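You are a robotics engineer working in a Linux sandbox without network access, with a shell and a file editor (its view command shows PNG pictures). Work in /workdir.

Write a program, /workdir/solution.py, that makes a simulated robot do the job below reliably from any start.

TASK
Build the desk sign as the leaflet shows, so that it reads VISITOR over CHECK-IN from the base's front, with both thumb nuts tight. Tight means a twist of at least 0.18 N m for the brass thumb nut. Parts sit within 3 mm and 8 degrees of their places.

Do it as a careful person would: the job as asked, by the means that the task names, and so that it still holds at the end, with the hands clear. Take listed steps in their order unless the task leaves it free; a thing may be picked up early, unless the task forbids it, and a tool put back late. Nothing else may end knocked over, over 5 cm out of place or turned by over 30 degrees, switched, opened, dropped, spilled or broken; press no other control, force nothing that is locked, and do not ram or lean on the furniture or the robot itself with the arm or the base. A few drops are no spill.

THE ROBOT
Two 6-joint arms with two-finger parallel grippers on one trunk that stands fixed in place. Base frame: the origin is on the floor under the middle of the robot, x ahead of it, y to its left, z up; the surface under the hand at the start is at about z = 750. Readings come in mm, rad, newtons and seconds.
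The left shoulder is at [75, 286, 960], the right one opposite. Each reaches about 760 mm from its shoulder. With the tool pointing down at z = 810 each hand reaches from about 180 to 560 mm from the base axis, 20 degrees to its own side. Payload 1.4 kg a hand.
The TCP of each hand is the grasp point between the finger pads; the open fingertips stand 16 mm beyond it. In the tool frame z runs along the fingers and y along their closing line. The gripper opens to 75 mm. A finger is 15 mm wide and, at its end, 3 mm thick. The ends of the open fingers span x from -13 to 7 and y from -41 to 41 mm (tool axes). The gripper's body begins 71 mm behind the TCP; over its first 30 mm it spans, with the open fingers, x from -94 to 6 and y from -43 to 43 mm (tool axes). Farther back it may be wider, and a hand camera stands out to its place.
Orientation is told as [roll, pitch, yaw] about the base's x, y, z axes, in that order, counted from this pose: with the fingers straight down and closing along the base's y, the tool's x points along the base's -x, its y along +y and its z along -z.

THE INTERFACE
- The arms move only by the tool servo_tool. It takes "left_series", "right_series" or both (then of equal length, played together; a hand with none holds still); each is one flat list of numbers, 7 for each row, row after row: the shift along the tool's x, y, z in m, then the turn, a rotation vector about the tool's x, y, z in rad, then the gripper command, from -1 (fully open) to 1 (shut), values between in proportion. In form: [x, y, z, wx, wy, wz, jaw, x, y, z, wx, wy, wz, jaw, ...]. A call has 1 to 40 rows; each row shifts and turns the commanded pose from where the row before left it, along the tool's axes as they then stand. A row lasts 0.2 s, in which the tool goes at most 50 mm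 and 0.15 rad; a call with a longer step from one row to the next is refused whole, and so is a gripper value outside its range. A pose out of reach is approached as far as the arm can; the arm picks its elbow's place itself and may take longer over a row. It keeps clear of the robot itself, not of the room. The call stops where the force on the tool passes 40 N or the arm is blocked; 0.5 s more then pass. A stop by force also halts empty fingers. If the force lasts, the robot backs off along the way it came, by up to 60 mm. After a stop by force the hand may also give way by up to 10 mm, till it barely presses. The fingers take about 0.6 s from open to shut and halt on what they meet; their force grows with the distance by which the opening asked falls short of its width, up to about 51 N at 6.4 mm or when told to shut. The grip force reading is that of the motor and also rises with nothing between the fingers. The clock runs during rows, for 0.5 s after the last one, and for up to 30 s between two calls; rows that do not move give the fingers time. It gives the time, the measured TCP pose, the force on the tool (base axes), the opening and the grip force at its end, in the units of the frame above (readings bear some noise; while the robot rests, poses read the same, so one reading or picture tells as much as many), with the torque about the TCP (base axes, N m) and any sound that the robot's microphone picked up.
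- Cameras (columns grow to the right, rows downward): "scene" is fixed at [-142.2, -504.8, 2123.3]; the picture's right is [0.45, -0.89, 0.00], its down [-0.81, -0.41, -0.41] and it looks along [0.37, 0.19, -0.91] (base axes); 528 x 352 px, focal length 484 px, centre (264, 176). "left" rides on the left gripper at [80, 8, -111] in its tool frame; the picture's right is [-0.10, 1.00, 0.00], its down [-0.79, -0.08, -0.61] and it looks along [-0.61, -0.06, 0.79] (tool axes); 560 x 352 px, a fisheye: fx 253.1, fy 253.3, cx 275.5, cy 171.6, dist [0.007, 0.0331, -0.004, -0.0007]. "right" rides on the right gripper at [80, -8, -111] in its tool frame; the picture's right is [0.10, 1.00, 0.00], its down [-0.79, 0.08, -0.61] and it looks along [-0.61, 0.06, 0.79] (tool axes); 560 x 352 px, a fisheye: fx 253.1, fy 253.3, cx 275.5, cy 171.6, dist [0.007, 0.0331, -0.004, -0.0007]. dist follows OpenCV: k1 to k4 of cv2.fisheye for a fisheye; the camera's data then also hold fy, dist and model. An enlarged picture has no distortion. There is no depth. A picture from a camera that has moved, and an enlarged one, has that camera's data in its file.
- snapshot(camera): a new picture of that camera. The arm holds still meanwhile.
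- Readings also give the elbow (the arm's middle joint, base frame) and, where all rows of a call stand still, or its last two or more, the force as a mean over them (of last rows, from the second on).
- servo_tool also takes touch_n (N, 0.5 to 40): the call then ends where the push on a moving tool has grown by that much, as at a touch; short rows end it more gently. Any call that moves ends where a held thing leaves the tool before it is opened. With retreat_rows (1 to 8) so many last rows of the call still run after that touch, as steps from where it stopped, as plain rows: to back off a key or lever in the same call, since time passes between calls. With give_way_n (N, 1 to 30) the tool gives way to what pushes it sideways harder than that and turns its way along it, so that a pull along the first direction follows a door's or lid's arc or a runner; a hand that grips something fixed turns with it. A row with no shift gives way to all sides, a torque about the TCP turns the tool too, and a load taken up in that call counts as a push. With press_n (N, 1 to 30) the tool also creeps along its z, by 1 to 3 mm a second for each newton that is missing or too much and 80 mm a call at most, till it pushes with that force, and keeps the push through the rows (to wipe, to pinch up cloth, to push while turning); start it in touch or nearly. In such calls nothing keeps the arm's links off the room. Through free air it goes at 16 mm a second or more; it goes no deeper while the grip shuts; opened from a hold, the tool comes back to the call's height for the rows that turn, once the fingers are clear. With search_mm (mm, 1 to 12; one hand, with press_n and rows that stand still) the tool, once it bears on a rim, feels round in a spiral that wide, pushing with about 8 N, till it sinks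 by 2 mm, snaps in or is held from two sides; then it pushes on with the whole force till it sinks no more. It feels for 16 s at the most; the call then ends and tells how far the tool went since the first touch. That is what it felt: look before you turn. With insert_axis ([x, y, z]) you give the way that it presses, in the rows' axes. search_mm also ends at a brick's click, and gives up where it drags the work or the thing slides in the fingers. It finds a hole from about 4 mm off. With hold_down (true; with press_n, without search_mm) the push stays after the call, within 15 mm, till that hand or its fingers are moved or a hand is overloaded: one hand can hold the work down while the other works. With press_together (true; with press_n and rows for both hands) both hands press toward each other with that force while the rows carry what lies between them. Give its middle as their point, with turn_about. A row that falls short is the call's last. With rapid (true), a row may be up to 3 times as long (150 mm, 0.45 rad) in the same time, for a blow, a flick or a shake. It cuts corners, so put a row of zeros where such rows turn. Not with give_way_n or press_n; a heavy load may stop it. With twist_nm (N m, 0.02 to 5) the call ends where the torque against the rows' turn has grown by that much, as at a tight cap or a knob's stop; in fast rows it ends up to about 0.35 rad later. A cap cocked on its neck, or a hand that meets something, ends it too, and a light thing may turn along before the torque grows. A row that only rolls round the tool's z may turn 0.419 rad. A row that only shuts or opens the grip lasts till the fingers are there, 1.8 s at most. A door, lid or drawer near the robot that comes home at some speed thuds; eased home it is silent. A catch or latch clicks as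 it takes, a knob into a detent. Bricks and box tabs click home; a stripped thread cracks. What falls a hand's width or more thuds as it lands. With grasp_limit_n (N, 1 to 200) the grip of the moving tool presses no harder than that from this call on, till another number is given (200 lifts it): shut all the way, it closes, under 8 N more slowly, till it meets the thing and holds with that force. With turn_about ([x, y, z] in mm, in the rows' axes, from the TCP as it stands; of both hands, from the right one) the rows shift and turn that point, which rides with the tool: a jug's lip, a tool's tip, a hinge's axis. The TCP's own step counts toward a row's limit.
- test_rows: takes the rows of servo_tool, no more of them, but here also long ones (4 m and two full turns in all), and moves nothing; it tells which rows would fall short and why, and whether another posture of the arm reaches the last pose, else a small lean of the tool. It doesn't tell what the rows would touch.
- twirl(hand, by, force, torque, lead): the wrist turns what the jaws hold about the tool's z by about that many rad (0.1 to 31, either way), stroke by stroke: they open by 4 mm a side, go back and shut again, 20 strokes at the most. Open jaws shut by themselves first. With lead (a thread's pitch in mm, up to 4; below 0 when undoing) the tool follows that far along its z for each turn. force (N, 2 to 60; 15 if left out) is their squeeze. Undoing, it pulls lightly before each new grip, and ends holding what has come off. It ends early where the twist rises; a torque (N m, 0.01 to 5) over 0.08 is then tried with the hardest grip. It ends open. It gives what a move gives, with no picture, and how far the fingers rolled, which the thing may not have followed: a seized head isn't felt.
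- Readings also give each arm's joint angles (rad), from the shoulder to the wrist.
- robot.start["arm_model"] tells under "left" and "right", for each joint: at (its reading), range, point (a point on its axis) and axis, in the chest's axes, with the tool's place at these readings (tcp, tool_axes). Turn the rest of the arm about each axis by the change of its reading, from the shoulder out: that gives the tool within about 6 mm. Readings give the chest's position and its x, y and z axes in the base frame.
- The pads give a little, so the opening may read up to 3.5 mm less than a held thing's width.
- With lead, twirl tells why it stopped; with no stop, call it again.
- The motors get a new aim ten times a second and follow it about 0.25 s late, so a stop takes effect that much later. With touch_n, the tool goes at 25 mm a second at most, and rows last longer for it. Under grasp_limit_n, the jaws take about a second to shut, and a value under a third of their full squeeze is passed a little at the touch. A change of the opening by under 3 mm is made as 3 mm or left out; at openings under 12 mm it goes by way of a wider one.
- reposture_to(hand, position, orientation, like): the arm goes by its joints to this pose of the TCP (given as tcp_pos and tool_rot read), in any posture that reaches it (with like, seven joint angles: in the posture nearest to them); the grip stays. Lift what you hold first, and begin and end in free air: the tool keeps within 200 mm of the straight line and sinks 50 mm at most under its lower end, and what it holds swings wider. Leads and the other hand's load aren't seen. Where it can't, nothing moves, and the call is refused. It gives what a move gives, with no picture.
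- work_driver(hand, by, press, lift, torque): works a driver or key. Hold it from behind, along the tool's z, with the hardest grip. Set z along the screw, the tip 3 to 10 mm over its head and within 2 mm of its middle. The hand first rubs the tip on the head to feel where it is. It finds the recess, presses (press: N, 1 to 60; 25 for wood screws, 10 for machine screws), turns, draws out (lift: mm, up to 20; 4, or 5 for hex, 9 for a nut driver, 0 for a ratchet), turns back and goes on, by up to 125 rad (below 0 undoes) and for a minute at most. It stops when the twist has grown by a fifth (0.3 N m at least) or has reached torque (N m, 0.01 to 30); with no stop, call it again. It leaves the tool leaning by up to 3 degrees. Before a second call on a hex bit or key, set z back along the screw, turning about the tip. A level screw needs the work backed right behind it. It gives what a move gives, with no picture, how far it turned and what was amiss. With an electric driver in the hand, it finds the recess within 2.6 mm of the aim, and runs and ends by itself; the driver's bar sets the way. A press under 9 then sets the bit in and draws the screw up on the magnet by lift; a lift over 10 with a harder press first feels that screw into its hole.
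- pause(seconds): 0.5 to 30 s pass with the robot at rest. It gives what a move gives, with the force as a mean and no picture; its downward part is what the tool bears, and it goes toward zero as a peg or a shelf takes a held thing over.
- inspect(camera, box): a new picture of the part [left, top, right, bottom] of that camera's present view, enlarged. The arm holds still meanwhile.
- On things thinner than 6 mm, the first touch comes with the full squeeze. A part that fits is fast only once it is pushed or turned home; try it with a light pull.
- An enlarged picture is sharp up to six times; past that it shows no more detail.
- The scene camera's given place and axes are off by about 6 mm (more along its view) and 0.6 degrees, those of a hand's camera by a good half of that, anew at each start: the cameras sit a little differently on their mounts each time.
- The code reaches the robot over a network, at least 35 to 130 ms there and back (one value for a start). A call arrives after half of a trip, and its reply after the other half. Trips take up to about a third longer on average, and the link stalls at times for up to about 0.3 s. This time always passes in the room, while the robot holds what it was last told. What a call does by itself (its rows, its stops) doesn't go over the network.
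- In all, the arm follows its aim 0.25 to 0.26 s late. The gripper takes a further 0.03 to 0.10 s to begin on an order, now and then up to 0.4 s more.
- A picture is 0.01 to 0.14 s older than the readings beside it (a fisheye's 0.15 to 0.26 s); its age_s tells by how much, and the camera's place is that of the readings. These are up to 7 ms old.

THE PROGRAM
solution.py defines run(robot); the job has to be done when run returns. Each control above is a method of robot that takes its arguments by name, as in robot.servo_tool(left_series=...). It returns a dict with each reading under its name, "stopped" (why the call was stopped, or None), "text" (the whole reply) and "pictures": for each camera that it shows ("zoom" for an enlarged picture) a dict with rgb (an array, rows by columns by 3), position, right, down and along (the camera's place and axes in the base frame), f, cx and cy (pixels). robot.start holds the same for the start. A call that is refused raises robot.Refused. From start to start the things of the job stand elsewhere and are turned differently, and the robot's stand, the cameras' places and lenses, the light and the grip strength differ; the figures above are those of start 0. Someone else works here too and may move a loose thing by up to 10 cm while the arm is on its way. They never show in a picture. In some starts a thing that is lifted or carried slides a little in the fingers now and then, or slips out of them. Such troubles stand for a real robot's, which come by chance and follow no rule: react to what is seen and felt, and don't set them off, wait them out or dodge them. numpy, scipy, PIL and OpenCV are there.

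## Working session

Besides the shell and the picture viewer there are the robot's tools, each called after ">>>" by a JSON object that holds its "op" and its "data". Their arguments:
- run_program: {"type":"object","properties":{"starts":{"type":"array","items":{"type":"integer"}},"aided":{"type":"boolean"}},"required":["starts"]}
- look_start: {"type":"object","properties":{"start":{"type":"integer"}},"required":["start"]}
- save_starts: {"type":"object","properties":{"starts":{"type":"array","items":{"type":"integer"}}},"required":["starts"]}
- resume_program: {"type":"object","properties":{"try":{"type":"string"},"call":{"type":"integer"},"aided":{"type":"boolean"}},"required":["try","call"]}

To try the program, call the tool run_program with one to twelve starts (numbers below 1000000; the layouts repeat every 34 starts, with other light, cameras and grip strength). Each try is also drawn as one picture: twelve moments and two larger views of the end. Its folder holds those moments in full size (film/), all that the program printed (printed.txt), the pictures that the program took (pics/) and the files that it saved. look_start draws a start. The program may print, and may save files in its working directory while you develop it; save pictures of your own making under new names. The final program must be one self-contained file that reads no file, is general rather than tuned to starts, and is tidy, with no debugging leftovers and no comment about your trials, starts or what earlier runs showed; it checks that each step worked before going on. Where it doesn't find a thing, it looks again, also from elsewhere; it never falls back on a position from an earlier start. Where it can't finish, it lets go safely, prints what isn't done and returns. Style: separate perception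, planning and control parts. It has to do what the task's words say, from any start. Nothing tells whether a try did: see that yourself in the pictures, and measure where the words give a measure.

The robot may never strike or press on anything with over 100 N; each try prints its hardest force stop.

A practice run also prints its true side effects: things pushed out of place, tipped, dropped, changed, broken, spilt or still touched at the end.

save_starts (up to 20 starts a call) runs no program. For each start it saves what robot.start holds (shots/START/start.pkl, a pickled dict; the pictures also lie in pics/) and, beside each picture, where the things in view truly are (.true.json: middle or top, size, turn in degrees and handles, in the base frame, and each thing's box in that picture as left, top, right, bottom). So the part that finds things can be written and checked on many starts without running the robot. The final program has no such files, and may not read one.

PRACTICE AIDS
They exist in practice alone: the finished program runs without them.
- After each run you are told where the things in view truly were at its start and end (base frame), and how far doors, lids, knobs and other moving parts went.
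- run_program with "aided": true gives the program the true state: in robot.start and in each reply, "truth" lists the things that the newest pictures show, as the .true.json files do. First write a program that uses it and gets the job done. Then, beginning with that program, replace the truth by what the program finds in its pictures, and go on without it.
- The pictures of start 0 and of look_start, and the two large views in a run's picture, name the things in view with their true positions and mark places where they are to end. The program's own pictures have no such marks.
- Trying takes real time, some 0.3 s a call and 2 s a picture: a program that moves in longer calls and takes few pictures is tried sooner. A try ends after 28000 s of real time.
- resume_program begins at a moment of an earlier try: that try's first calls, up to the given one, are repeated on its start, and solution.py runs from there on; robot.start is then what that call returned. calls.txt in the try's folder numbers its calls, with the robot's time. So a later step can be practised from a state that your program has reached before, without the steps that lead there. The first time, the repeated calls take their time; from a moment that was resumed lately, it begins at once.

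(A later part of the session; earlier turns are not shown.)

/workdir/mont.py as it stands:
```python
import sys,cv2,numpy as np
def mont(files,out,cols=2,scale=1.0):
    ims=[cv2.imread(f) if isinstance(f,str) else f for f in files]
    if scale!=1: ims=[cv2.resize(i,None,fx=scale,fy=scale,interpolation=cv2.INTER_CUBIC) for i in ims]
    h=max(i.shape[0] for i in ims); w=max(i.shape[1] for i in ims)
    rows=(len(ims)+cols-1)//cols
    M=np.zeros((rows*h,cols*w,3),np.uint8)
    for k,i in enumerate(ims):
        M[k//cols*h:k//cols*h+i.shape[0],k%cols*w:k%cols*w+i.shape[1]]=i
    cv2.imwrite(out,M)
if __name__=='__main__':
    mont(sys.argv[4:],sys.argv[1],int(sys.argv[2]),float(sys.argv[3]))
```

>>> {"op": "run_program", "data": {"starts": [0]}}

```text
start 0: the program ran to its end; ended at 12 s after 7 calls; force stops 0; side effects: none; picture: runs/021_start0/film.png
truly, at the start (base frame, mm): slotted rail middle [465.0, -249.0, 771.0], turned -92.0 degrees; top rail middle [403.0, -247.0, 769.0], turned -92.0 degrees; letter c tile middle [186.0, -86.0, 774.0], turned 82.0 degrees; letter h tile middle [357.0, -541.0, 779.0], turned -90.0 degrees; letter e tile middle [517.0, 153.0, 774.0], turned -179.0 degrees; letter c tile middle [271.0, -726.0, 774.0], turned -159.0 degrees; letter k tile middle [562.0, -603.0, 774.0], turned -175.0 degrees; dash tile middle [344.0, 164.0, 774.0], turned 169.0 degrees; letter i tile middle [350.0, 50.0, 779.0], turned -90.0 degrees; letter n tile middle [153.0, -597.0, 774.0], turned 66.0 degrees; letter v tile middle [287.0, 190.0, 774.0], turned -121.0 degrees; letter i tile middle [432.0, -593.0, 779.0], turned -90.0 degrees; letter s tile middle [425.0, 102.0, 779.0], turned -90.0 degrees; letter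 i tile middle [313.0, -691.0, 774.0], turned 169.0 degrees; letter t tile middle [218.0, 56.0, 774.0], turned -65.0 degrees; letter o tile middle [506.0, -478.0, 774.0], turned -56.0 degrees
truly, at the end (base frame, mm): slotted rail middle [465.0, -249.0, 771.0], turned -92.0 degrees; top rail middle [403.0, -247.0, 769.0], turned -92.0 degrees; letter c tile middle [186.0, -86.0, 774.0], turned 82.0 degrees; letter h tile middle [357.0, -541.0, 779.0], turned -90.0 degrees; letter e tile middle [517.0, 153.0, 774.0], turned -179.0 degrees; letter c tile middle [271.0, -726.0, 774.0], turned -159.0 degrees; letter k tile middle [562.0, -603.0, 774.0], turned -175.0 degrees; dash tile middle [344.0, 164.0, 774.0], turned 169.0 degrees; letter i tile middle [350.0, 50.0, 779.0], turned -90.0 degrees; letter n tile middle [153.0, -597.0, 774.0], turned 66.0 degrees; letter v tile middle [287.0, 190.0, 774.0], turned -121.0 degrees; letter i tile middle [432.0, -593.0, 779.0], turned -90.0 degrees; letter s tile middle [425.0, 102.0, 779.0], turned -90.0 degrees; letter i tile middle [313.0, -691.0, 774.0], turned 169.0 degrees; letter t tile middle [218.0, 56.0, 774.0], turned -65.0 degrees; letter o tile middle [506.0, -478.0, 774.0], turned -56.0 degrees
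[  -9.08 -435.61 -125.59]
[-434.98    2.81 -119.97]
[-315.52 -295.79 -118.01]
```

```bash
cd /workdir; python mont.py /tmp/m.png 3 0.6 runs/021_start0/side*.png; python -c "
import cv2; print(cv2.imread('/tmp/m.png').shape)"
```

```text
(1008, 1512, 3)
```

View /tmp/m.png

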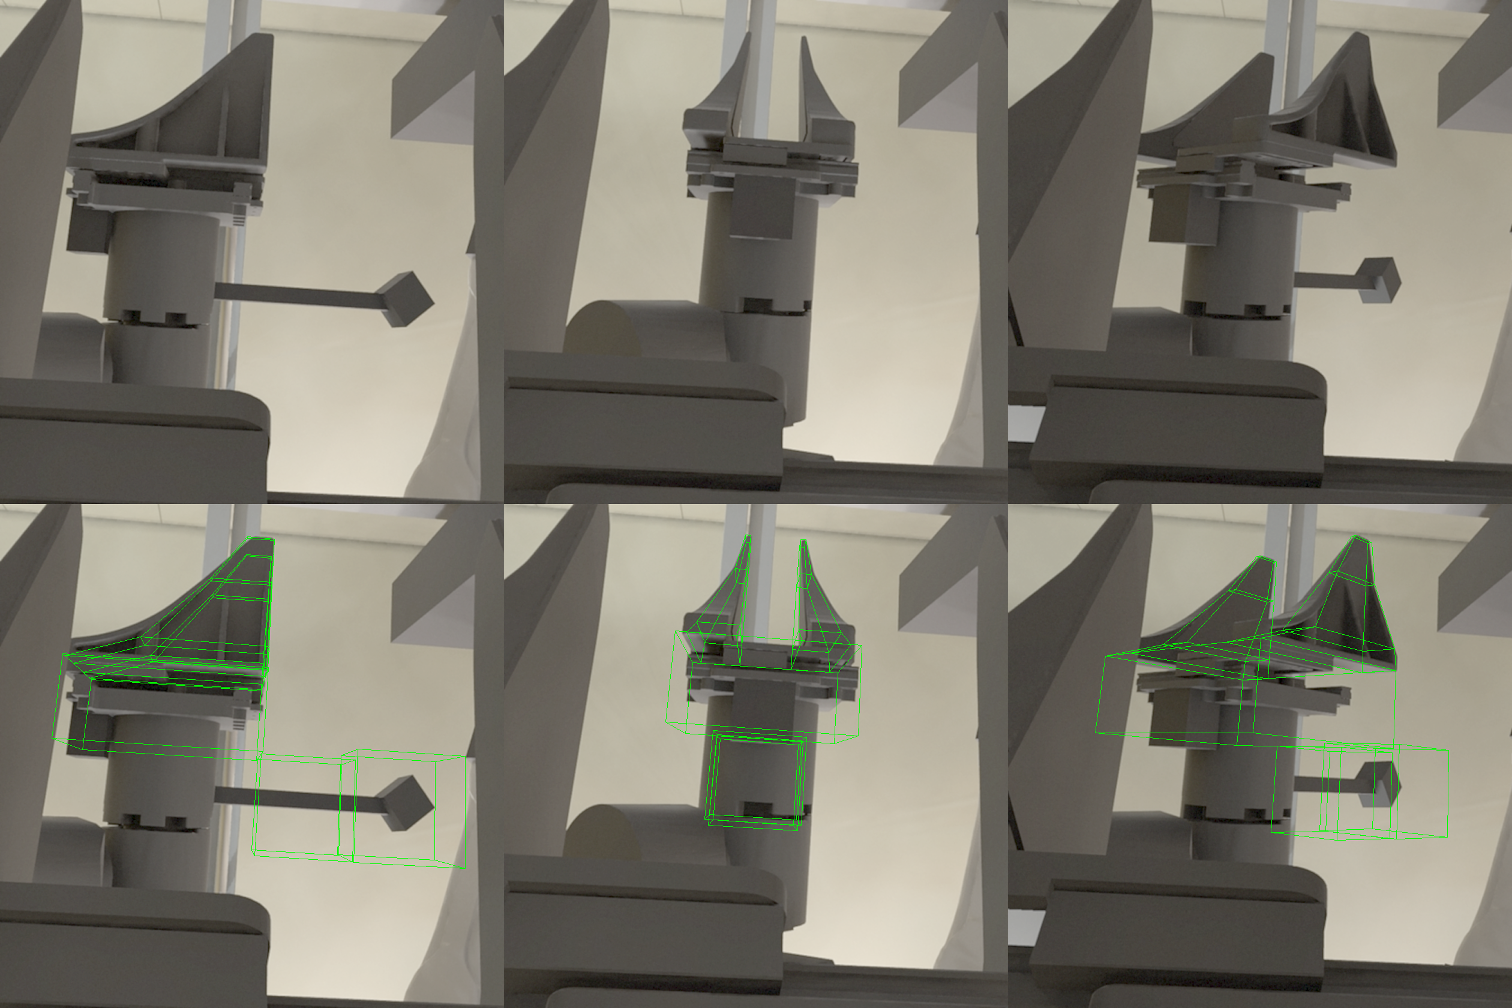

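```bash
cd /workdir; ls; wc -l src/*.py; cat build.py; cat src/00_head.py src/10_geometry.py src/20_arm.py
```

```text
__pycache__
build.py
cal
campose.py
dev.py
devx.py
e1.py
e2.py
e3.py
e4.py
e5.py
fing.py
fitkin.py
geo.py
k5.pkl
meas.py
mont.py
o.py
off.py
pics
pl.py
runs
shots
sol.py
solution.py
src
src_old1
start0
sv.py
t1.py
t2.py
tcal.py
tr.py
v
views.py
xl.py
    26 src/00_head.py
   121 src/10_geometry.py
   119 src/20_arm.py
   300 src/30_shapes.py
   203 src/40_picture.py
   155 src/45_adjust.py
   317 src/50_find.py
    67 src/55_letters.py
   127 src/60_scene.py
   207 src/70_plan.py
   297 src/75_grasps.py
   225 src/80_hand.py
   234 src/85_skills.py
   180 src/90_worker.py
   165 src/95_job.py
  2743 total
import glob,sys
def source(dev=False):
    fs=sorted(glob.glob('/workdir/src/*.py'))
    return ''.join(open(f).read() for f in fs).rstrip()+'\n'
if __name__=='__main__':
    open('/workdir/sol.py','w').write(source())
    if len(sys.argv)>1:
        extra=open(sys.argv[1]).read() if sys.argv[1]!='final' else ''
        open('/workdir/solution.py','w').write(source()+('\n\n'+extra if extra else ''))
"""Build the desk sign: VISITOR over CHECK-IN, both thumb nuts tight.

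Parts: geometry and models, perception, planning, control, the job.
Lengths are in mm, angles in rad, poses are 4 x 4 matrices in the robot's base frame.
"""
import copy
import functools
import itertools
from collections import namedtuple

import cv2
import numpy as np
from scipy import ndimage
from scipy.sparse import coo_matrix
from scipy.sparse.csgraph import connected_components
from scipy.spatial import ConvexHull, cKDTree
from scipy.spatial.transform import Rotation


class Trouble(Exception):
    """A step didn't work out; `thing` is no longer where it was thought to be."""

    def __init__(self, message, thing=None):
        super().__init__(message)
        self.thing = thing


# ======================================================================================
# Geometry
# ======================================================================================

DEG = np.pi / 180
UP = np.array([0.0, 0.0, 1.0])
FINGERS_DOWN = np.diag([-1.0, 1.0, -1.0])


def rot_x(angle):
    c, s = np.cos(angle), np.sin(angle)
    return np.array([[1, 0, 0], [0, c, -s], [0, s, c]])


def rot_y(angle):
    c, s = np.cos(angle), np.sin(angle)
    return np.array([[c, 0, s], [0, 1, 0], [-s, 0, c]])


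def rot_z(angle):
    c, s = np.cos(angle), np.sin(angle)
    return np.array([[c, -s, 0], [s, c, 0], [0, 0, 1]])


def rotation(vector):
    return cv2.Rodrigues(np.array(vector, float))[0]


def rotation_vector(matrix):
    return Rotation.from_matrix(matrix[:3, :3]).as_rotvec()


def frame(axes=None, origin=(0, 0, 0)):
    pose = np.eye(4)
    if axes is not None:
        pose[:3, :3] = axes
    pose[:3, 3] = origin
    return pose


def shift(x, y, z):
    return frame(None, (x, y, z))


def inverse(pose):
    return frame(pose[:3, :3].T, -pose[:3, :3].T @ pose[:3, 3])


def transform(pose, points):
    return np.asarray(points, float) @ pose[:3, :3].T + pose[:3, 3]


def twist_frame(twist):
    return frame(rotation(twist[:3]), twist[3:])


def nudged(pose, twist):
    """The pose turned about its own origin and shifted, both along the base's axes."""
    return frame(rotation(twist[:3]) @ pose[:3, :3], pose[:3, 3] + twist[3:])


def difference(start, goal):
    """The twist by which `start` has to be nudged to become `goal`."""
    return np.r_[rotation_vector(goal[:3, :3] @ start[:3, :3].T), goal[:3, 3] - start[:3, 3]]


def raised(pose, height):
    return shift(0, 0, height) @ pose


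def heading(vector):
    return np.arctan2(vector[1], vector[0])


def unit(vectors):
    return vectors / np.maximum(np.linalg.norm(vectors, axis=-1, keepdims=True), 1e-12)


def tool_down(position, yaw, pitch=0.0, roll=0.0):
    return frame(rot_z(yaw) @ rot_y(pitch) @ rot_x(roll) @ FINGERS_DOWN, position)


def box_corners(low, high):
    return np.array(list(itertools.product(*zip(low, high))), float)


def circle(radius, height, count, centre=(0, 0)):
    angles = (np.arange(count) + 0.5) * 2 * np.pi / count
    return np.c_[centre[0] + radius * np.cos(angles), centre[1] + radius * np.sin(angles),
                 np.full(count, float(height))]


class Solid:
    """A convex body, given by its corners."""

    def __init__(self, corners):
        self.corners = np.array(corners, float)
        self.planes = np.unique(ConvexHull(self.corners).equations.round(5), axis=0)

    @classmethod
    def box(cls, low, high):
        return cls(box_corners(low, high))

    @classmethod
    def cylinder(cls, radius, bottom, top, centre=(0, 0)):
        return cls(np.r_[circle(radius, bottom, 12, centre), circle(radius, top, 12, centre)])

    def distance(self, points):
        """How far points lie outside the nearest face's plane; negative inside."""
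        return (points @ self.planes[:, :3].T + self.planes[:, 3]).max(axis=-1)

    def hides(self, eye, points, margin=0.0):
        """Which sight lines from the eye to the points pass through the body."""
        outside = self.planes[:, :3] @ eye + self.planes[:, 3] - margin
        rate = (points - eye) @ self.planes[:, :3].T
        crossing = -outside / np.where(np.abs(rate) < 1e-9, 1e-9, rate)
        enters = np.where(rate <= -1e-9, crossing, 0).max(axis=-1)
        leaves = np.where(rate > -1e-9, crossing, 1).min(axis=-1)
        return enters < np.minimum(leaves, 1)


# ======================================================================================
# Models: the arms
# ======================================================================================

UPPER_ARM, FOREARM, WRIST_LINK, ELBOW_BEND = 264.0, 252.24, 74.0, 1.811
WRIST_TO_TCP = np.array([44.0, 0.0, 166.3])
JOINT_LOW = np.array([-2.2, -1.536, 0.035, -1.536, -1.536, -2.059])
JOINT_HIGH = np.array([2.2, 2.059, 3.054, 1.536, 1.536, 2.059])
MAX_GAP = 75.0


class Arm:
    """Kinematics of one arm, and how its true pose departs from the one that is read.

    Joints: azimuth, shoulder, elbow, wrist pitch, wrist roll, spin. The errors are joint
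    offsets, the foot's place, the camera's mount, sag under gravity and backlash.
    """

    OFFSET, FOOT, MOUNT, SAG, PLAY = (slice(0, 6), slice(6, 12), slice(12, 18), slice(18, 25),
                                      slice(25, 31))
    TYPICAL = np.r_[np.zeros(25), np.array([-0.15, 0, 0, 0, -0.1, -0.05]) * DEG]
    SPREAD = np.r_[[2 * DEG] * 6, [0.6 * DEG] * 3, [6.0] * 3, [0.22 * DEG] * 3, 2.2, 2.2, 4.5,
                   [0.8 * DEG] * 7, [0.08 * DEG] * 6]

    def __init__(self, side, mount):
        self.side = side
        self.foot = np.array([60.0, -300.0 if side == "right" else 300.0, 960.0])
        self.mount = mount
        self.errors = self.TYPICAL.copy()

    @staticmethod
    def _slopes(joints):
        """How far the upper arm, the forearm and the wrist link point below the level."""
        return np.cumsum(joints[1:4]) - [np.pi / 2, ELBOW_BEND, np.pi / 2]

    def skeleton(self, joints):
        """Places of the shoulder, the elbow and the two wrist joints."""
        slopes = self._slopes(joints)
        links = np.array([UPPER_ARM, FOREARM, WRIST_LINK])
        out = 20 + np.r_[0, np.cumsum(links * np.cos(slopes))]
        down = np.r_[0, np.cumsum(links * np.sin(slopes))]
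        return self.foot + np.c_[out * np.cos(joints[0]), out * np.sin(joints[0]), -down]

    def forward(self, joints):
        pitch = self._slopes(joints)[2] - np.pi / 2
        axes = tool_down((0, 0, 0), joints[0], pitch, joints[4])[:3, :3] @ rot_z(joints[5])
        return frame(axes, self.skeleton(joints)[3] + axes @ WRIST_TO_TCP)

    def backward(self, poses):
        """Joints for read poses, regardless of their ranges; NaN where they are too far."""
        axes = poses[..., :3, :3]
        x, y, z = np.moveaxis(poses[..., :3, 3] - axes @ WRIST_TO_TCP - self.foot, -1, 0)
        azimuth = np.arctan2(y, x)
        cos, sin = np.cos(azimuth)[..., None], np.sin(azimuth)[..., None]
        ahead = cos * axes[..., 0, :] + sin * axes[..., 1, :]
        aside = cos * axes[..., 1, :] - sin * axes[..., 0, :]
        pitch = np.arctan2(-ahead[..., 2], -axes[..., 2, 2])
        roll, spin = np.arcsin(np.clip(aside[..., 2], -1, 1)), np.arctan2(aside[..., 0], aside[..., 1])
        out, down = np.hypot(x, y) - 20 + WRIST_LINK * np.sin(pitch), -z - WRIST_LINK * np.cos(pitch)
        cosine = (out**2 + down**2 - UPPER_ARM**2 - FOREARM**2) / (2 * UPPER_ARM * FOREARM)
        bend = np.arccos(np.where(np.abs(cosine) > 1, np.nan, cosine))
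        shoulder = np.pi / 2 + np.arctan2(down, out) - np.arctan2(
            FOREARM * np.sin(bend), UPPER_ARM + FOREARM * cosine)
        elbow = bend - np.pi / 2 + ELBOW_BEND
        return np.stack([azimuth, shoulder, elbow, pitch + np.pi - shoulder - elbow, roll, spin], -1)

    def point_rates(self, joints, point):
        """How fast a point of the tool moves with each joint."""
        places = [transform(self.forward(joints + step), point) for step in np.eye(7, 6) * 1e-4]
        return (np.array(places[:6]) - places[6]) / 1e-4

    def _bending(self, joints, preload, errors):
        """How far the joints truly lie beyond their readings."""
        slopes = self._slopes(joints)
        upper, fore, hand = np.cos(slopes) * [1, 1, np.cos(joints[4])]
        sideways = np.sin(slopes[2]) * np.sin(joints[4])
        loads = errors[self.SAG] * [upper, fore, hand, fore, hand, hand, sideways]
        sag = np.array([0, loads[:3].sum(), loads[3:5].sum(), loads[5], loads[6], 0])
        return errors[self.OFFSET] + sag + errors[self.PLAY] * preload

    def _footing(self, errors):
        return shift(*self.foot) @ twist_frame(errors[self.FOOT]) @ shift(*-self.foot)

    def true_tool(self, joints, preload=0.0, errors=None):
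        errors = self.errors if errors is None else errors
        return self._footing(errors) @ self.forward(joints + self._bending(joints, preload, errors))

    def true_mount(self, errors=None):
        return self.mount @ twist_frame((self.errors if errors is None else errors)[self.MOUNT])

    def true_camera(self, joints, preload=0.0, errors=None):
        return self.true_tool(joints, preload, errors) @ self.true_mount(errors)

    def camera_response(self, joints, preload):
        """The camera's twist, in its own axes, for one spread of each error."""
        back = inverse(self.true_camera(joints, preload))
        moved = [back @ self.true_camera(joints, preload, self.errors + step)
                 for step in np.diag(self.SPREAD) * 0.01]
        return np.array([np.r_[rotation_vector(m), m[:3, 3]] for m in moved]).T / 0.01

    def rough_joints(self, tools):
        """About the joint readings at which the tool truly has these poses."""
        return self.backward(inverse(self._footing(self.errors)) @ tools) - self.errors[self.OFFSET]

    def joints_for(self, tool, preload=0.0, margin=0.03):
        """Joint readings at which the tool truly has this pose; None if out of reach."""
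        joints = bent = self.backward(inverse(self._footing(self.errors)) @ tool)
        if np.isnan(bent).any():
            return None
        for _ in range(3):
            joints = bent - self._bending(joints, preload, self.errors)
        return joints if joint_room(joints) > margin else None


def joint_room(joints):
    """How far the joints are from the nearest end of range, or from a stretched elbow."""
    stretch = joints[..., 2] - (ELBOW_BEND - np.pi / 2) - 0.12
    return np.minimum(np.minimum(joints - JOINT_LOW, JOINT_HIGH - joints).min(-1), stretch)
```

```bash
cd /workdir; cat src/30_shapes.py src/40_picture.py
```

```text
# ======================================================================================
# Models: the things of the job and the gripper
# ======================================================================================
# Every part's x points away from the reader, its y to the reader's left and its z up.

DESK = 750.0
TILE = np.array([12.0, 30.0, 48.0])
SLOT_SIZE, SLOT_PITCH, SLOT_DEPTH = (13.2, 31.2), 34.0, 7.0
LOWER_ROW, UPPER_ROW = "CHECK-IN", "VISITOR"
HALF_LENGTH, POST_Y = 168.0, 152.0
PLATE_TOP, BASE_TOP = 6.0, 22.0
POST_STEPS = ((8.5, 63.5), (6.0, 119.5), (3.0, 143.5))
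POST_TIP = POST_STEPS[-1][1]
NUT_HEAD, NUT_COLLAR, NUT_SEAT = (12.7, -3.0, 8.0), (9.5, -8.0, -3.0), 137.5
TRAY_TOP, TRAY_FLOOR, CRADLE_TOP = 11.0, 5.0, 14.0

BLUE, WARM, BRASS, BRIGHT, DARK = range(5)
Edges = namedtuple("Edges", "points along inward cue")


def join_edges(parts):
    parts = [Edges(np.zeros((0, 3)), np.zeros((0, 3)), np.zeros((0, 3)), np.zeros(0, int)), *parts]
    return Edges(*(np.concatenate(column) for column in zip(*parts)))


def line_edge(start, end, inward, cue, step=3.0, trim=1.5):
    start, end = np.array(start, float), np.array(end, float)
    length = np.linalg.norm(end - start)
    along = (end - start) / length
    count = max(2, int(length / step))
    points = start + np.linspace(trim, length - trim, count)[:, None] * along
    return Edges(points, np.tile(along, (count, 1)), np.tile(inward, (count, 1)) * 1.0,
                 np.full(count, cue))


def ring_edge(radius, height, centre, cue, outside=False, count=16):
    points = circle(radius, height, count, centre)
    radial = circle(1, 0, count)
    return Edges(points, np.cross(UP, radial), radial if outside else -radial, np.full(count, cue))


def box_outline(eye, low, high, cue, step, bevel=0.0):
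    """The edges of a box that bound it as seen from the eye."""
    bounds, axes, parts = np.array([low, high], float), np.eye(3), []
    facing = np.array([eye < bounds[0], eye > bounds[1]])
    for a, b, c in ((0, 1, 2), (0, 2, 1), (1, 2, 0)):
        for i, j in itertools.product((0, 1), (0, 1)):
            if facing[i, a] != facing[j, b]:
                inward = (1 - 2 * i) * axes[a] + (1 - 2 * j) * axes[b]
                corner = bounds[i, a] * axes[a] + bounds[j, b] * axes[b] + bevel * inward
                parts.append(line_edge(corner + bounds[0, c] * axes[c],
                                       corner + bounds[1, c] * axes[c], inward, cue, step))
    return parts


def cylinder_outline(eye, radius, bottom, top, centre, cue, step=3.0):
    offset = eye[:2] - centre
    if np.linalg.norm(offset) < radius + 3:
        return []
    parts = []
    for side in (-1, 1):
        angle = heading(offset) + side * np.arccos(radius / np.linalg.norm(offset))
        radial = np.array([np.cos(angle), np.sin(angle), 0])
        foot = np.r_[centre, 0] + radius * radial
        parts.append(line_edge(foot + bottom * UP, foot + top * UP, -radial, cue, step))
    return parts


def slot_y(index, count):
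    return ((count - 1) / 2 - index) * SLOT_PITCH


def slot_rims(count, height):
    x, y = np.array(SLOT_SIZE) / 2
    parts = []
    for middle in slot_y(np.arange(count), count):
        for s in (-1, 1):
            parts.append(line_edge((s * x, middle - y, height), (s * x, middle + y, height),
                                   (s, 0, 0), BRIGHT, 5.0, 3.0))
            parts.append(line_edge((-x, middle + s * y, height), (x, middle + s * y, height),
                                   (0, s, 0), BRIGHT, 3.0, 2.5))
    return parts


class Thing:
    """A rigid part: its pose, its convex pieces and the edges by which it is seen."""

    solids = ()
    roughness = 0.12

    def __init__(self, pose):
        self.pose = pose

    @property
    def bulk(self):
        """The pieces that a hand keeps clear of."""
        return self.solids

    @property
    def corners(self):
        return transform(self.pose, np.concatenate([solid.corners for solid in self.solids]))

    @property
    def place(self):
        return self.pose[:3, 3]

    def distance(self, points):
        local = transform(inverse(self.pose), points)
        return np.min([solid.distance(local) for solid in self.solids], axis=0)


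class Tile(Thing):
    """Its origin is its middle; the letter is on the face toward -x."""

    solids = (Solid.box(-TILE / 2, TILE / 2),)
    radius, colour, name = 30.0, "blue", "a tile"
    core = box_corners((-2, -9, -17), (2, 9, 17))
    letter, held = None, False

    @property
    def aliases(self):
        """Turns that leave it looking the same, as far as is known."""
        same = self.letter is None or self.letter in SAME_UPSIDE_DOWN
        return [np.eye(4), *[frame(rot_x(np.pi))] * same]

    def outline(self, eye):
        parts = box_outline(eye, -TILE / 2, TILE / 2, BLUE, 2.0 if self.held else 3.0, 0.2)
        if self.held and np.all(np.abs(eye[1:]) > TILE[1:] / 2):
            corner = np.r_[0, np.sign(eye[1:]) * (TILE[1:] / 2 - 0.2)]
            lower = 1 + np.argmin(self.pose[2, 1:3] * np.sign(eye[1:]))
            inward = -corner * (np.arange(3) != lower)
            parts.append(line_edge(corner - (6, 0, 0), corner + (6, 0, 0), unit(inward), DARK, 1.5))
        return join_edges(parts)


class Nut(Thing):
    """Its origin is its middle; z runs from the collar to the knurled head."""

    solids = (Solid.cylinder(*NUT_HEAD), Solid.cylinder(*NUT_COLLAR))
    radius, colour, name, roughness = 16.0, "brass", "a thumb nut", 0.4
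    core = circle(8, 3, 8)
    aliases = [frame(rot_z(angle * DEG)) for angle in range(0, 360, 15)]

    def outline(self, eye):
        parts = []
        for radius, bottom, top in (NUT_HEAD, NUT_COLLAR):
            parts += cylinder_outline(eye, radius, bottom, top, (0, 0), BRASS, 2.0)
            for height, up in ((bottom, -1), (top, 1)):
                ring = ring_edge(radius, height, (0, 0), BRASS, count=32)
                bounds = ((eye[2] - height) * up > 0) != (((ring.points - eye) * ring.inward).sum(1) > 0)
                ring = ring._replace(inward=ring.inward - up * UP)
                parts.append(Edges(*(column[bounds] for column in ring)))
        edges = join_edges(parts)
        beyond = eye + 2 * (edges.points - 0.5 * edges.inward - eye)
        bounds = ~np.any([solid.hides(eye, beyond) for solid in self.solids], axis=0)
        return Edges(*(column[bounds] for column in edges))


class Tray(Thing):
    """A flat block with a grid of slots and the peg for a nut."""

    solids = (Solid.box((-100, -85, 0), (100, 85, TRAY_TOP)),
              *(Solid.cylinder(2.5, TRAY_TOP, TRAY_TOP + 9, (-75, y)) for y in (-52, 0)))
    slots = [(x, y) for x in (75, 0) for y in (-52, 0, 52)] + [(-75, 52)]
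    radius = 135.0


class Cradle(Thing):
    """A plate with two bars, across which the rails lie side by side."""

    solids = (Solid.box((-52, -98, 0), (52, 98, 4)),
              *(Solid.box((-52, y - 8, 0), (52, y + 8, CRADLE_TOP)) for y in (-90, 90)))
    radius = 115.0


class Leaflet(Thing):
    """A leaning board; its origin is the middle of its foot."""

    face = frame(rot_y(30 * DEG))
    solids = (Solid(np.r_[transform(face, box_corners((-2, -213, 0), (6, 213, 303))),
                          box_corners((0, -213, 0), (170, 213, 0))]),)
    radius = 380.0


class Stand(Thing):
    """The slab on which the robot's arms stand; it reaches over the desk's edge."""

    bounds = ((-100, -435, 800), (160, 435, 860))
    solids = (Solid.box(*bounds), Solid.cylinder(60, 860, 1010, (60, -300)),
              Solid.cylinder(60, 860, 1010, (60, 300)))
    radius = 1200.0

    def outline(self, eye):
        edges = join_edges(box_outline(eye, *self.bounds, DARK, 15.0))
        return Edges(*(column[edges.points[:, 0] > 90] for column in edges))


class Base(Thing):
    """Its origin is on the desk, under the middle of the row of slots."""

    radius = 230.0
    posts = [(0.0, -POST_Y), (0.0, POST_Y)]
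    strip = ((-20, -HALF_LENGTH, PLATE_TOP), (20, HALF_LENGTH, BASE_TOP))
    solids = (Solid.box(*strip), Solid.box((-45, -172, 0), (45, 172, PLATE_TOP)),
              *(Solid.cylinder(radius, BASE_TOP, top, post)
                for post in posts for radius, top in POST_STEPS))
    bulk = (*solids, *(Solid.cylinder(6, BASE_TOP, POST_TIP, post) for post in posts))
    row, height = LOWER_ROW, BASE_TOP
    rims = slot_rims(len(row), height)

    def outline(self, eye):
        parts = box_outline(eye, *self.strip, WARM, 8.0) + self.rims
        for post in self.posts:
            bottom = BASE_TOP
            for radius, top in POST_STEPS:
                parts += cylinder_outline(eye, radius, bottom, top - 1, post, WARM)
                bottom = top
        return join_edges(parts)


class Rail(Thing):
    """Its origin is the middle of its underside."""

    radius, colour, row = 170.0, "wood", UPPER_ROW
    core = np.c_[np.tile((-9, 9), 12), np.linspace(-160, 160, 24), np.full(24, 9)]
    aliases = [np.eye(4), frame(rot_z(np.pi))]

    def __init__(self, pose, slotted):
        super().__init__(pose)
        self.slotted, self.name = slotted, "the slotted rail" if slotted else "the top rail"
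        self.seat = POST_STEPS[0 if slotted else 1][1]
        self.height, self.hole = (14.0, 6.65) if slotted else (10.0, 3.75)
        self.bounds = ((-14, -HALF_LENGTH, 0), (14, HALF_LENGTH, self.height))
        self.solids = (Solid.box(*self.bounds),)
        self.rims = [ring_edge(self.hole, self.height, post, BRIGHT, True) for post in Base.posts]
        if slotted:
            self.rims += slot_rims(len(self.row), self.height)

    def outline(self, eye):
        return join_edges(box_outline(eye, *self.bounds, WARM, 8.0) + self.rims)


class Fingertips(Thing):
    """The open fingers as their own camera sees them; they tell how it is mounted."""

    def __init__(self, picture):
        self.picture = picture

    @property
    def pose(self):
        return self.picture.tool

    def outline(self, eye):
        parts = []
        for s in (-1, 1):
            parts += [line_edge((6.9, s * 40.15, 12), (7, s * 43.65, -8), (0, -s, 0), DARK, 2, 0),
                      line_edge((7, s * 46.8, -18), (7, s * 57.7, -44), (0, -s, 0), DARK, 2.8, 0),
                      line_edge((-14.2, s * 37.5, 6), (-30.2, s * 37.5, -18), (0, s, 0), DARK, 2.8, 0),
                      line_edge((5.9, s * 38.5, 16), (5.9, s * 39.3, 16), (0, 0, -1), DARK, 0.25, 0)]
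        return join_edges(parts)


FINGER_SECTIONS = ((16, -8, 3), (-10, -26, 6.5), (-48, -58, 22), (-60, -94, 23))


@functools.lru_cache(maxsize=None)
def gripper_solids(gap):
    """The fingers and the body, in the tool's frame."""
    def slab(z, back, thickness, side):
        return [(x, side * (gap / 2 + t), z) for x in (back, 7) for t in (0, thickness)]

    fingers = [Solid(slab(*lower, side) + slab(*upper, side))
               for side in (-1, 1) for lower, upper in zip(FINGER_SECTIONS, FINGER_SECTIONS[1:])]
    width = max(43, gap / 2 + 23)
    return fingers + [Solid.box((-94, -width, -101), (7, width, -60)),
                      Solid.cylinder(32, -200, -101, (-44, 0))]


def arc(centre, radii, start, end):
    angles = np.linspace(start, end, 24) * DEG
    return list(np.c_[np.cos(angles), np.sin(angles)] * radii + centre)


STROKES = {
    "-": [[(-5, 0), (5, 0)]],
    "C": [arc((1, 0), (8.3, 11.7), 35, 325)],
    "E": [[(7, 11.5), (-6.5, 11.5), (-6.5, -11.5), (7, -11.5)], [(-6.5, 0), (4.5, 0)]],
    "H": [[(-7.3, 11.5), (-7.3, -11.5)], [(7.3, 11.5), (7.3, -11.5)], [(-7.3, 0), (7.3, 0)]],
    "I": [[(0, 11.5), (0, -11.5)]],
    "K": [[(-6.5, 11.5), (-6.5, -11.5)], [(7.3, 11.5), (-6.5, -2)], [(-2, 2), (7.5, -11.5)]],
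    "N": [[(-7.3, -11.5), (-7.3, 11.5), (7.3, -11.5), (7.3, 11.5)]],
    "O": [arc((0, 0), (8.3, 11.7), 0, 360)],
    "R": [[(-6, -11.5), (-6, 11.5), *arc((1, 5.7), 5.8, 90, -90), (-6, 0)], [(0, 0), (7, -11.5)]],
    "S": [arc((0, 5.8), (6.5, 5.8), 25, 270) + arc((0, -5.8), (6.5, 5.8), 90, -155)],
    "T": [[(-8, 11.5), (8, 11.5)], [(0, 11.5), (0, -11.5)]],
    "V": [[(-8.3, 11.5), (0, -11.5), (8.3, 11.5)]],
}
SAME_UPSIDE_DOWN = "-HINOS"


# ======================================================================================
# Perception: pictures
# ======================================================================================

CUE_WEIGHTS = np.array([[-1, 0, 1], [1, 0, -1], [0, 1, -1], [1 / 3] * 3, [-1 / 3] * 3], np.float32)
CUE_LEVEL = np.array([0.1, 0.25, 0.45, -9, -9])
CUE_CONTRAST = np.array([0.15, 0.18, 0.25, 0.12, 0.3])

Sighting = namedtuple("Sighting", "picture thing points normals expected")


def camera_pose(data):
    u, _, vt = np.linalg.svd(np.array([data["right"], data["down"], data["along"]], float).T)
    return frame(u @ vt, data["position"])


def sample(image, pixels):
    """Values of an image at pixel places of any shape."""
    count = pixels.size // 2
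    flat = np.resize(np.clip(pixels, -9, 9999).astype(np.float32), (count // 1000 + 1, 1000, 2))
    values = cv2.remap(image.astype(np.float32), flat, None, cv2.INTER_LINEAR)
    return values.reshape(-1, *image.shape[2:])[:count].reshape(pixels.shape[:-1] + image.shape[2:])


class Picture:
    """A picture of a hand camera, with the arm's state in which it was taken."""

    def __init__(self, data, arm, command, gap, white):
        self.rgb = np.asarray(data["rgb"], np.uint8)
        self.arm, self.gap = arm, gap
        self.focal = np.array([data["f"], data.get("fy", data["f"])], float)
        self.centre = np.array([data["cx"], data["cy"]], float) - 0.5
        self.distortion = np.array(data["dist"]) if data.get("model") == "fisheye" else None
        self.joints = arm.backward(camera_pose(data) @ inverse(arm.mount))
        self.preload = np.clip((command - self.joints) / 0.003, -1, 1)
        self.white = white
        self.wobble = np.zeros(6)
        self.masks = {}
        self.response = None
        self.update()

    def update(self):
        self.pose = self.arm.true_camera(self.joints, self.preload) @ twist_frame(self.wobble)
        self.tool = self.pose @ inverse(self.arm.true_mount())
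        self.eye = self.pose[:3, 3]

    def seen_from(self, joints):
        """The same lens in another posture, for working out what it would show."""
        view = copy.copy(self)
        view.joints, view.wobble = joints, np.zeros(6)
        view.update()
        return view

    def _bent(self, angles):
        return angles * np.polyval(np.r_[self.distortion[::-1], 1], angles**2)

    def project(self, points):
        return self.pixels((points - self.eye) @ self.pose[:3, :3])

    def pixels(self, local):
        """Where points show that are given in the camera's axes."""
        if self.distortion is None:
            scale = 1 / np.maximum(local[..., 2], 1e-3)
        else:
            radius = np.maximum(np.hypot(local[..., 0], local[..., 1]), 1e-9)
            scale = self._bent(np.minimum(np.arctan2(radius, local[..., 2]), 1.6)) / radius
        return local[..., :2] * scale[..., None] * self.focal + self.centre

    def rays(self, pixels):
        """Unit sight lines in the camera's axes."""
        plane = (pixels - self.centre) / self.focal
        if self.distortion is None:
            return unit(np.concatenate([plane, np.ones_like(plane[..., :1])], -1))
        radius = np.linalg.norm(plane, axis=-1, keepdims=True)
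        table = np.linspace(0, 1.5, 600)
        angle = np.interp(radius, self._bent(table), table)
        return np.concatenate([unit(plane) * np.sin(angle), np.cos(angle)], -1)

    def on_level(self, pixels, height):
        """Where the sight lines of these pixels come down to a height."""
        rays = self.rays(pixels) @ self.pose[:3, :3].T
        return self.eye + rays * (height - self.eye[2]) / np.minimum(rays[..., 2:], -1e-3)

    def in_frame(self, pixels, border=3):
        inside = np.all((pixels >= border) & (pixels < np.array(self.rgb.shape[1::-1]) - border), -1)
        if self.distortion is not None:
            inside &= np.linalg.norm(pixels - self.centre, axis=-1) < 284 - border
        return inside

    def behind_gripper(self, points, margin):
        eye = self.arm.true_mount()[:3, 3]
        local = transform(inverse(self.tool), points)
        return np.any([s.hides(eye, local, margin) for s in gripper_solids(round(self.gap))], 0)

    def logs(self):
        """Logarithms of the colours; the desk is neutral."""
        return np.log(cv2.GaussianBlur(self.rgb.astype(np.float32), (0, 0), 0.7) + 6) - self.white

    def mask(self, name):
        if name not in self.masks:
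            self.masks[name] = getattr(self, "_mask_" + name)().astype(np.uint8)
        return self.masks[name]

    def _mask_open(self):
        height, width = self.rgb.shape[:2]
        pixels = np.stack(np.meshgrid(np.arange(1.5, width, 4), np.arange(1.5, height, 4)), -1)
        far = transform(self.pose, 500 * self.rays(pixels))
        free = self.in_frame(pixels, 1) & ~self.behind_gripper(far, 3.0)
        return cv2.resize(free.astype(np.uint8), (width, height), interpolation=cv2.INTER_NEAREST)

    def _mask_blue(self):
        blue = (self.logs() @ CUE_WEIGHTS[BLUE] > 0.21).astype(np.uint8)
        disc = cv2.getStructuringElement(cv2.MORPH_ELLIPSE, (int(self.focal[0] / 80) * 2 + 1,) * 2)
        return ndimage.binary_fill_holes(cv2.morphologyEx(blue, cv2.MORPH_CLOSE, disc))

    def _mask_brass(self):
        red, green, blue = np.moveaxis(self.logs(), 2, 0)
        return (green - blue > 0.6) & (green - blue > 1.3 * (red - green))

    def _mask_wood(self):
        return (self.logs() @ CUE_WEIGHTS[WARM] > 0.27) & (self.mask("brass") == 0)

    def shows(self, name, points):
        """Whether the points are in view, and whether they have that colour there."""
        return self.shows_at(name, self.project(points))

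    def shows_at(self, name, pixels):
        pixels = np.rint(pixels).astype(int)
        column = np.clip(pixels[..., 0], 0, self.rgb.shape[1] - 1)
        row = np.clip(pixels[..., 1], 0, self.rgb.shape[0] - 1)
        seen = (column == pixels[..., 0]) & (row == pixels[..., 1])
        seen &= self.mask("open")[row, column] > 0
        return seen, seen & (self.mask(name)[row, column] > 0)

    def hidden(self, points, things, margin=0.5):
        hidden = np.zeros(points.shape[:-1], bool)
        for thing in things:
            back = inverse(thing.pose)
            eye, local = transform(back, self.eye), transform(back, points)
            near = np.linalg.norm(np.cross(unit(local - eye), eye), axis=-1) < thing.radius + 2
            if near.any():
                for solid in thing.solids:
                    hidden[near] |= solid.hides(eye, local[near], margin)
        return hidden

    def sight(self, thing, reach, others=()):
        """Find the thing's edges within `reach` mm of where they are expected."""
        edges = thing.outline(transform(inverse(thing.pose), self.eye))
        points = transform(thing.pose, edges.points)
        pixels = self.project(points)
        keep = self.in_frame(pixels, 5)
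        if keep.any() and thing.solids:
            keep[keep] = ~(self.behind_gripper(points[keep], 1.0)
                           | self.hidden(points[keep], [thing], -0.4)
                           | self.hidden(points[keep], [o for o in others if o is not thing]))
        edges, points, pixels = Edges(*(c[keep] for c in edges)), points[keep], pixels[keep]
        if not keep.any():
            return Sighting(self, thing, points, points, 0)
        axes = thing.pose[:3, :3].T
        along = unit(self.project(points + 0.1 * edges.along @ axes) - pixels)
        across = along[:, ::-1] * [1, -1]
        inner = self.project(points + 0.1 * edges.inward @ axes) - pixels
        across *= np.where((inner * across).sum(1) < 0, -1, 1)[:, None]
        distance = np.linalg.norm(points - self.eye, axis=1)
        window = np.clip(reach * self.focal[0] / distance, 1.5, 40)
        offset, found = self._search(pixels, across, window, edges.cue)
        pixels = pixels + offset[:, None] * across
        normals = unit(np.cross(self.rays(pixels), self.rays(pixels + along)))
        normals /= np.hypot(0.4 / self.focal[0], thing.roughness / distance)[:, None]
        return Sighting(self, thing, edges.points[found], normals[found], len(points))

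    def _search(self, pixels, across, window, cue):
        """The step of the right kind along each search line, to a fraction of a pixel."""
        steps = np.arange(-np.ceil(window.max()) - 3, np.ceil(window.max()) + 3.1, 0.5)
        lines = pixels[:, None] + steps[:, None] * across[:, None]
        along = across[:, None, ::-1] * [1, -1]
        colours = sample(self.rgb, np.stack([lines - along, lines, lines + along])).mean(0)
        slope = np.linalg.norm(ndimage.gaussian_filter1d(colours, 1.6, axis=1, order=1), axis=2)
        level = np.einsum("ijk,ik->ij", np.log(colours + 6) - self.white, CUE_WEIGHTS[cue])
        level = ndimage.gaussian_filter1d(level, 1.0, axis=1)
        inner, outer = np.roll(level, -3, 1), np.roll(level, 3, 1)
        good = (slope >= np.roll(slope, 1, 1)) & (slope > np.roll(slope, -1, 1)) & (slope > 1.0)
        good &= (inner - outer > CUE_CONTRAST[cue, None]) & (inner > CUE_LEVEL[cue, None])
        if cue[0] == BLUE:
            good &= np.roll(sample(self.mask("blue"), lines), 5, 1) < 0.5
        good &= (np.abs(steps) <= window[:, None]) & self.in_frame(lines, 2)
        score = good * np.sqrt(slope) * (inner - outer) * np.exp(-(steps / window[:, None])**2)
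        best, rows = np.clip(score.argmax(1), 1, len(steps) - 2), np.arange(len(pixels))
        before, peak, after = (slope[rows, best + k] for k in (-1, 0, 1))
        fraction = (before - after) / np.minimum(2 * (before - 2 * peak + after), -1e-6)
        return steps[best] + 0.5 * np.clip(fraction, -1, 1), good[rows, best]


def balance_white(pictures):
    """The colour cast of one camera, from the bright grey surfaces below it."""
    casts = []
    for picture in pictures:
        logs = picture.logs()[10:130, 150:410].reshape(-1, 3) + picture.white
        logs = logs[logs.mean(1) > np.median(logs.mean(1))]
        casts.append(np.median(logs - logs[:, 1:2], axis=0))
    return np.median(casts, axis=0).astype(np.float32)
```

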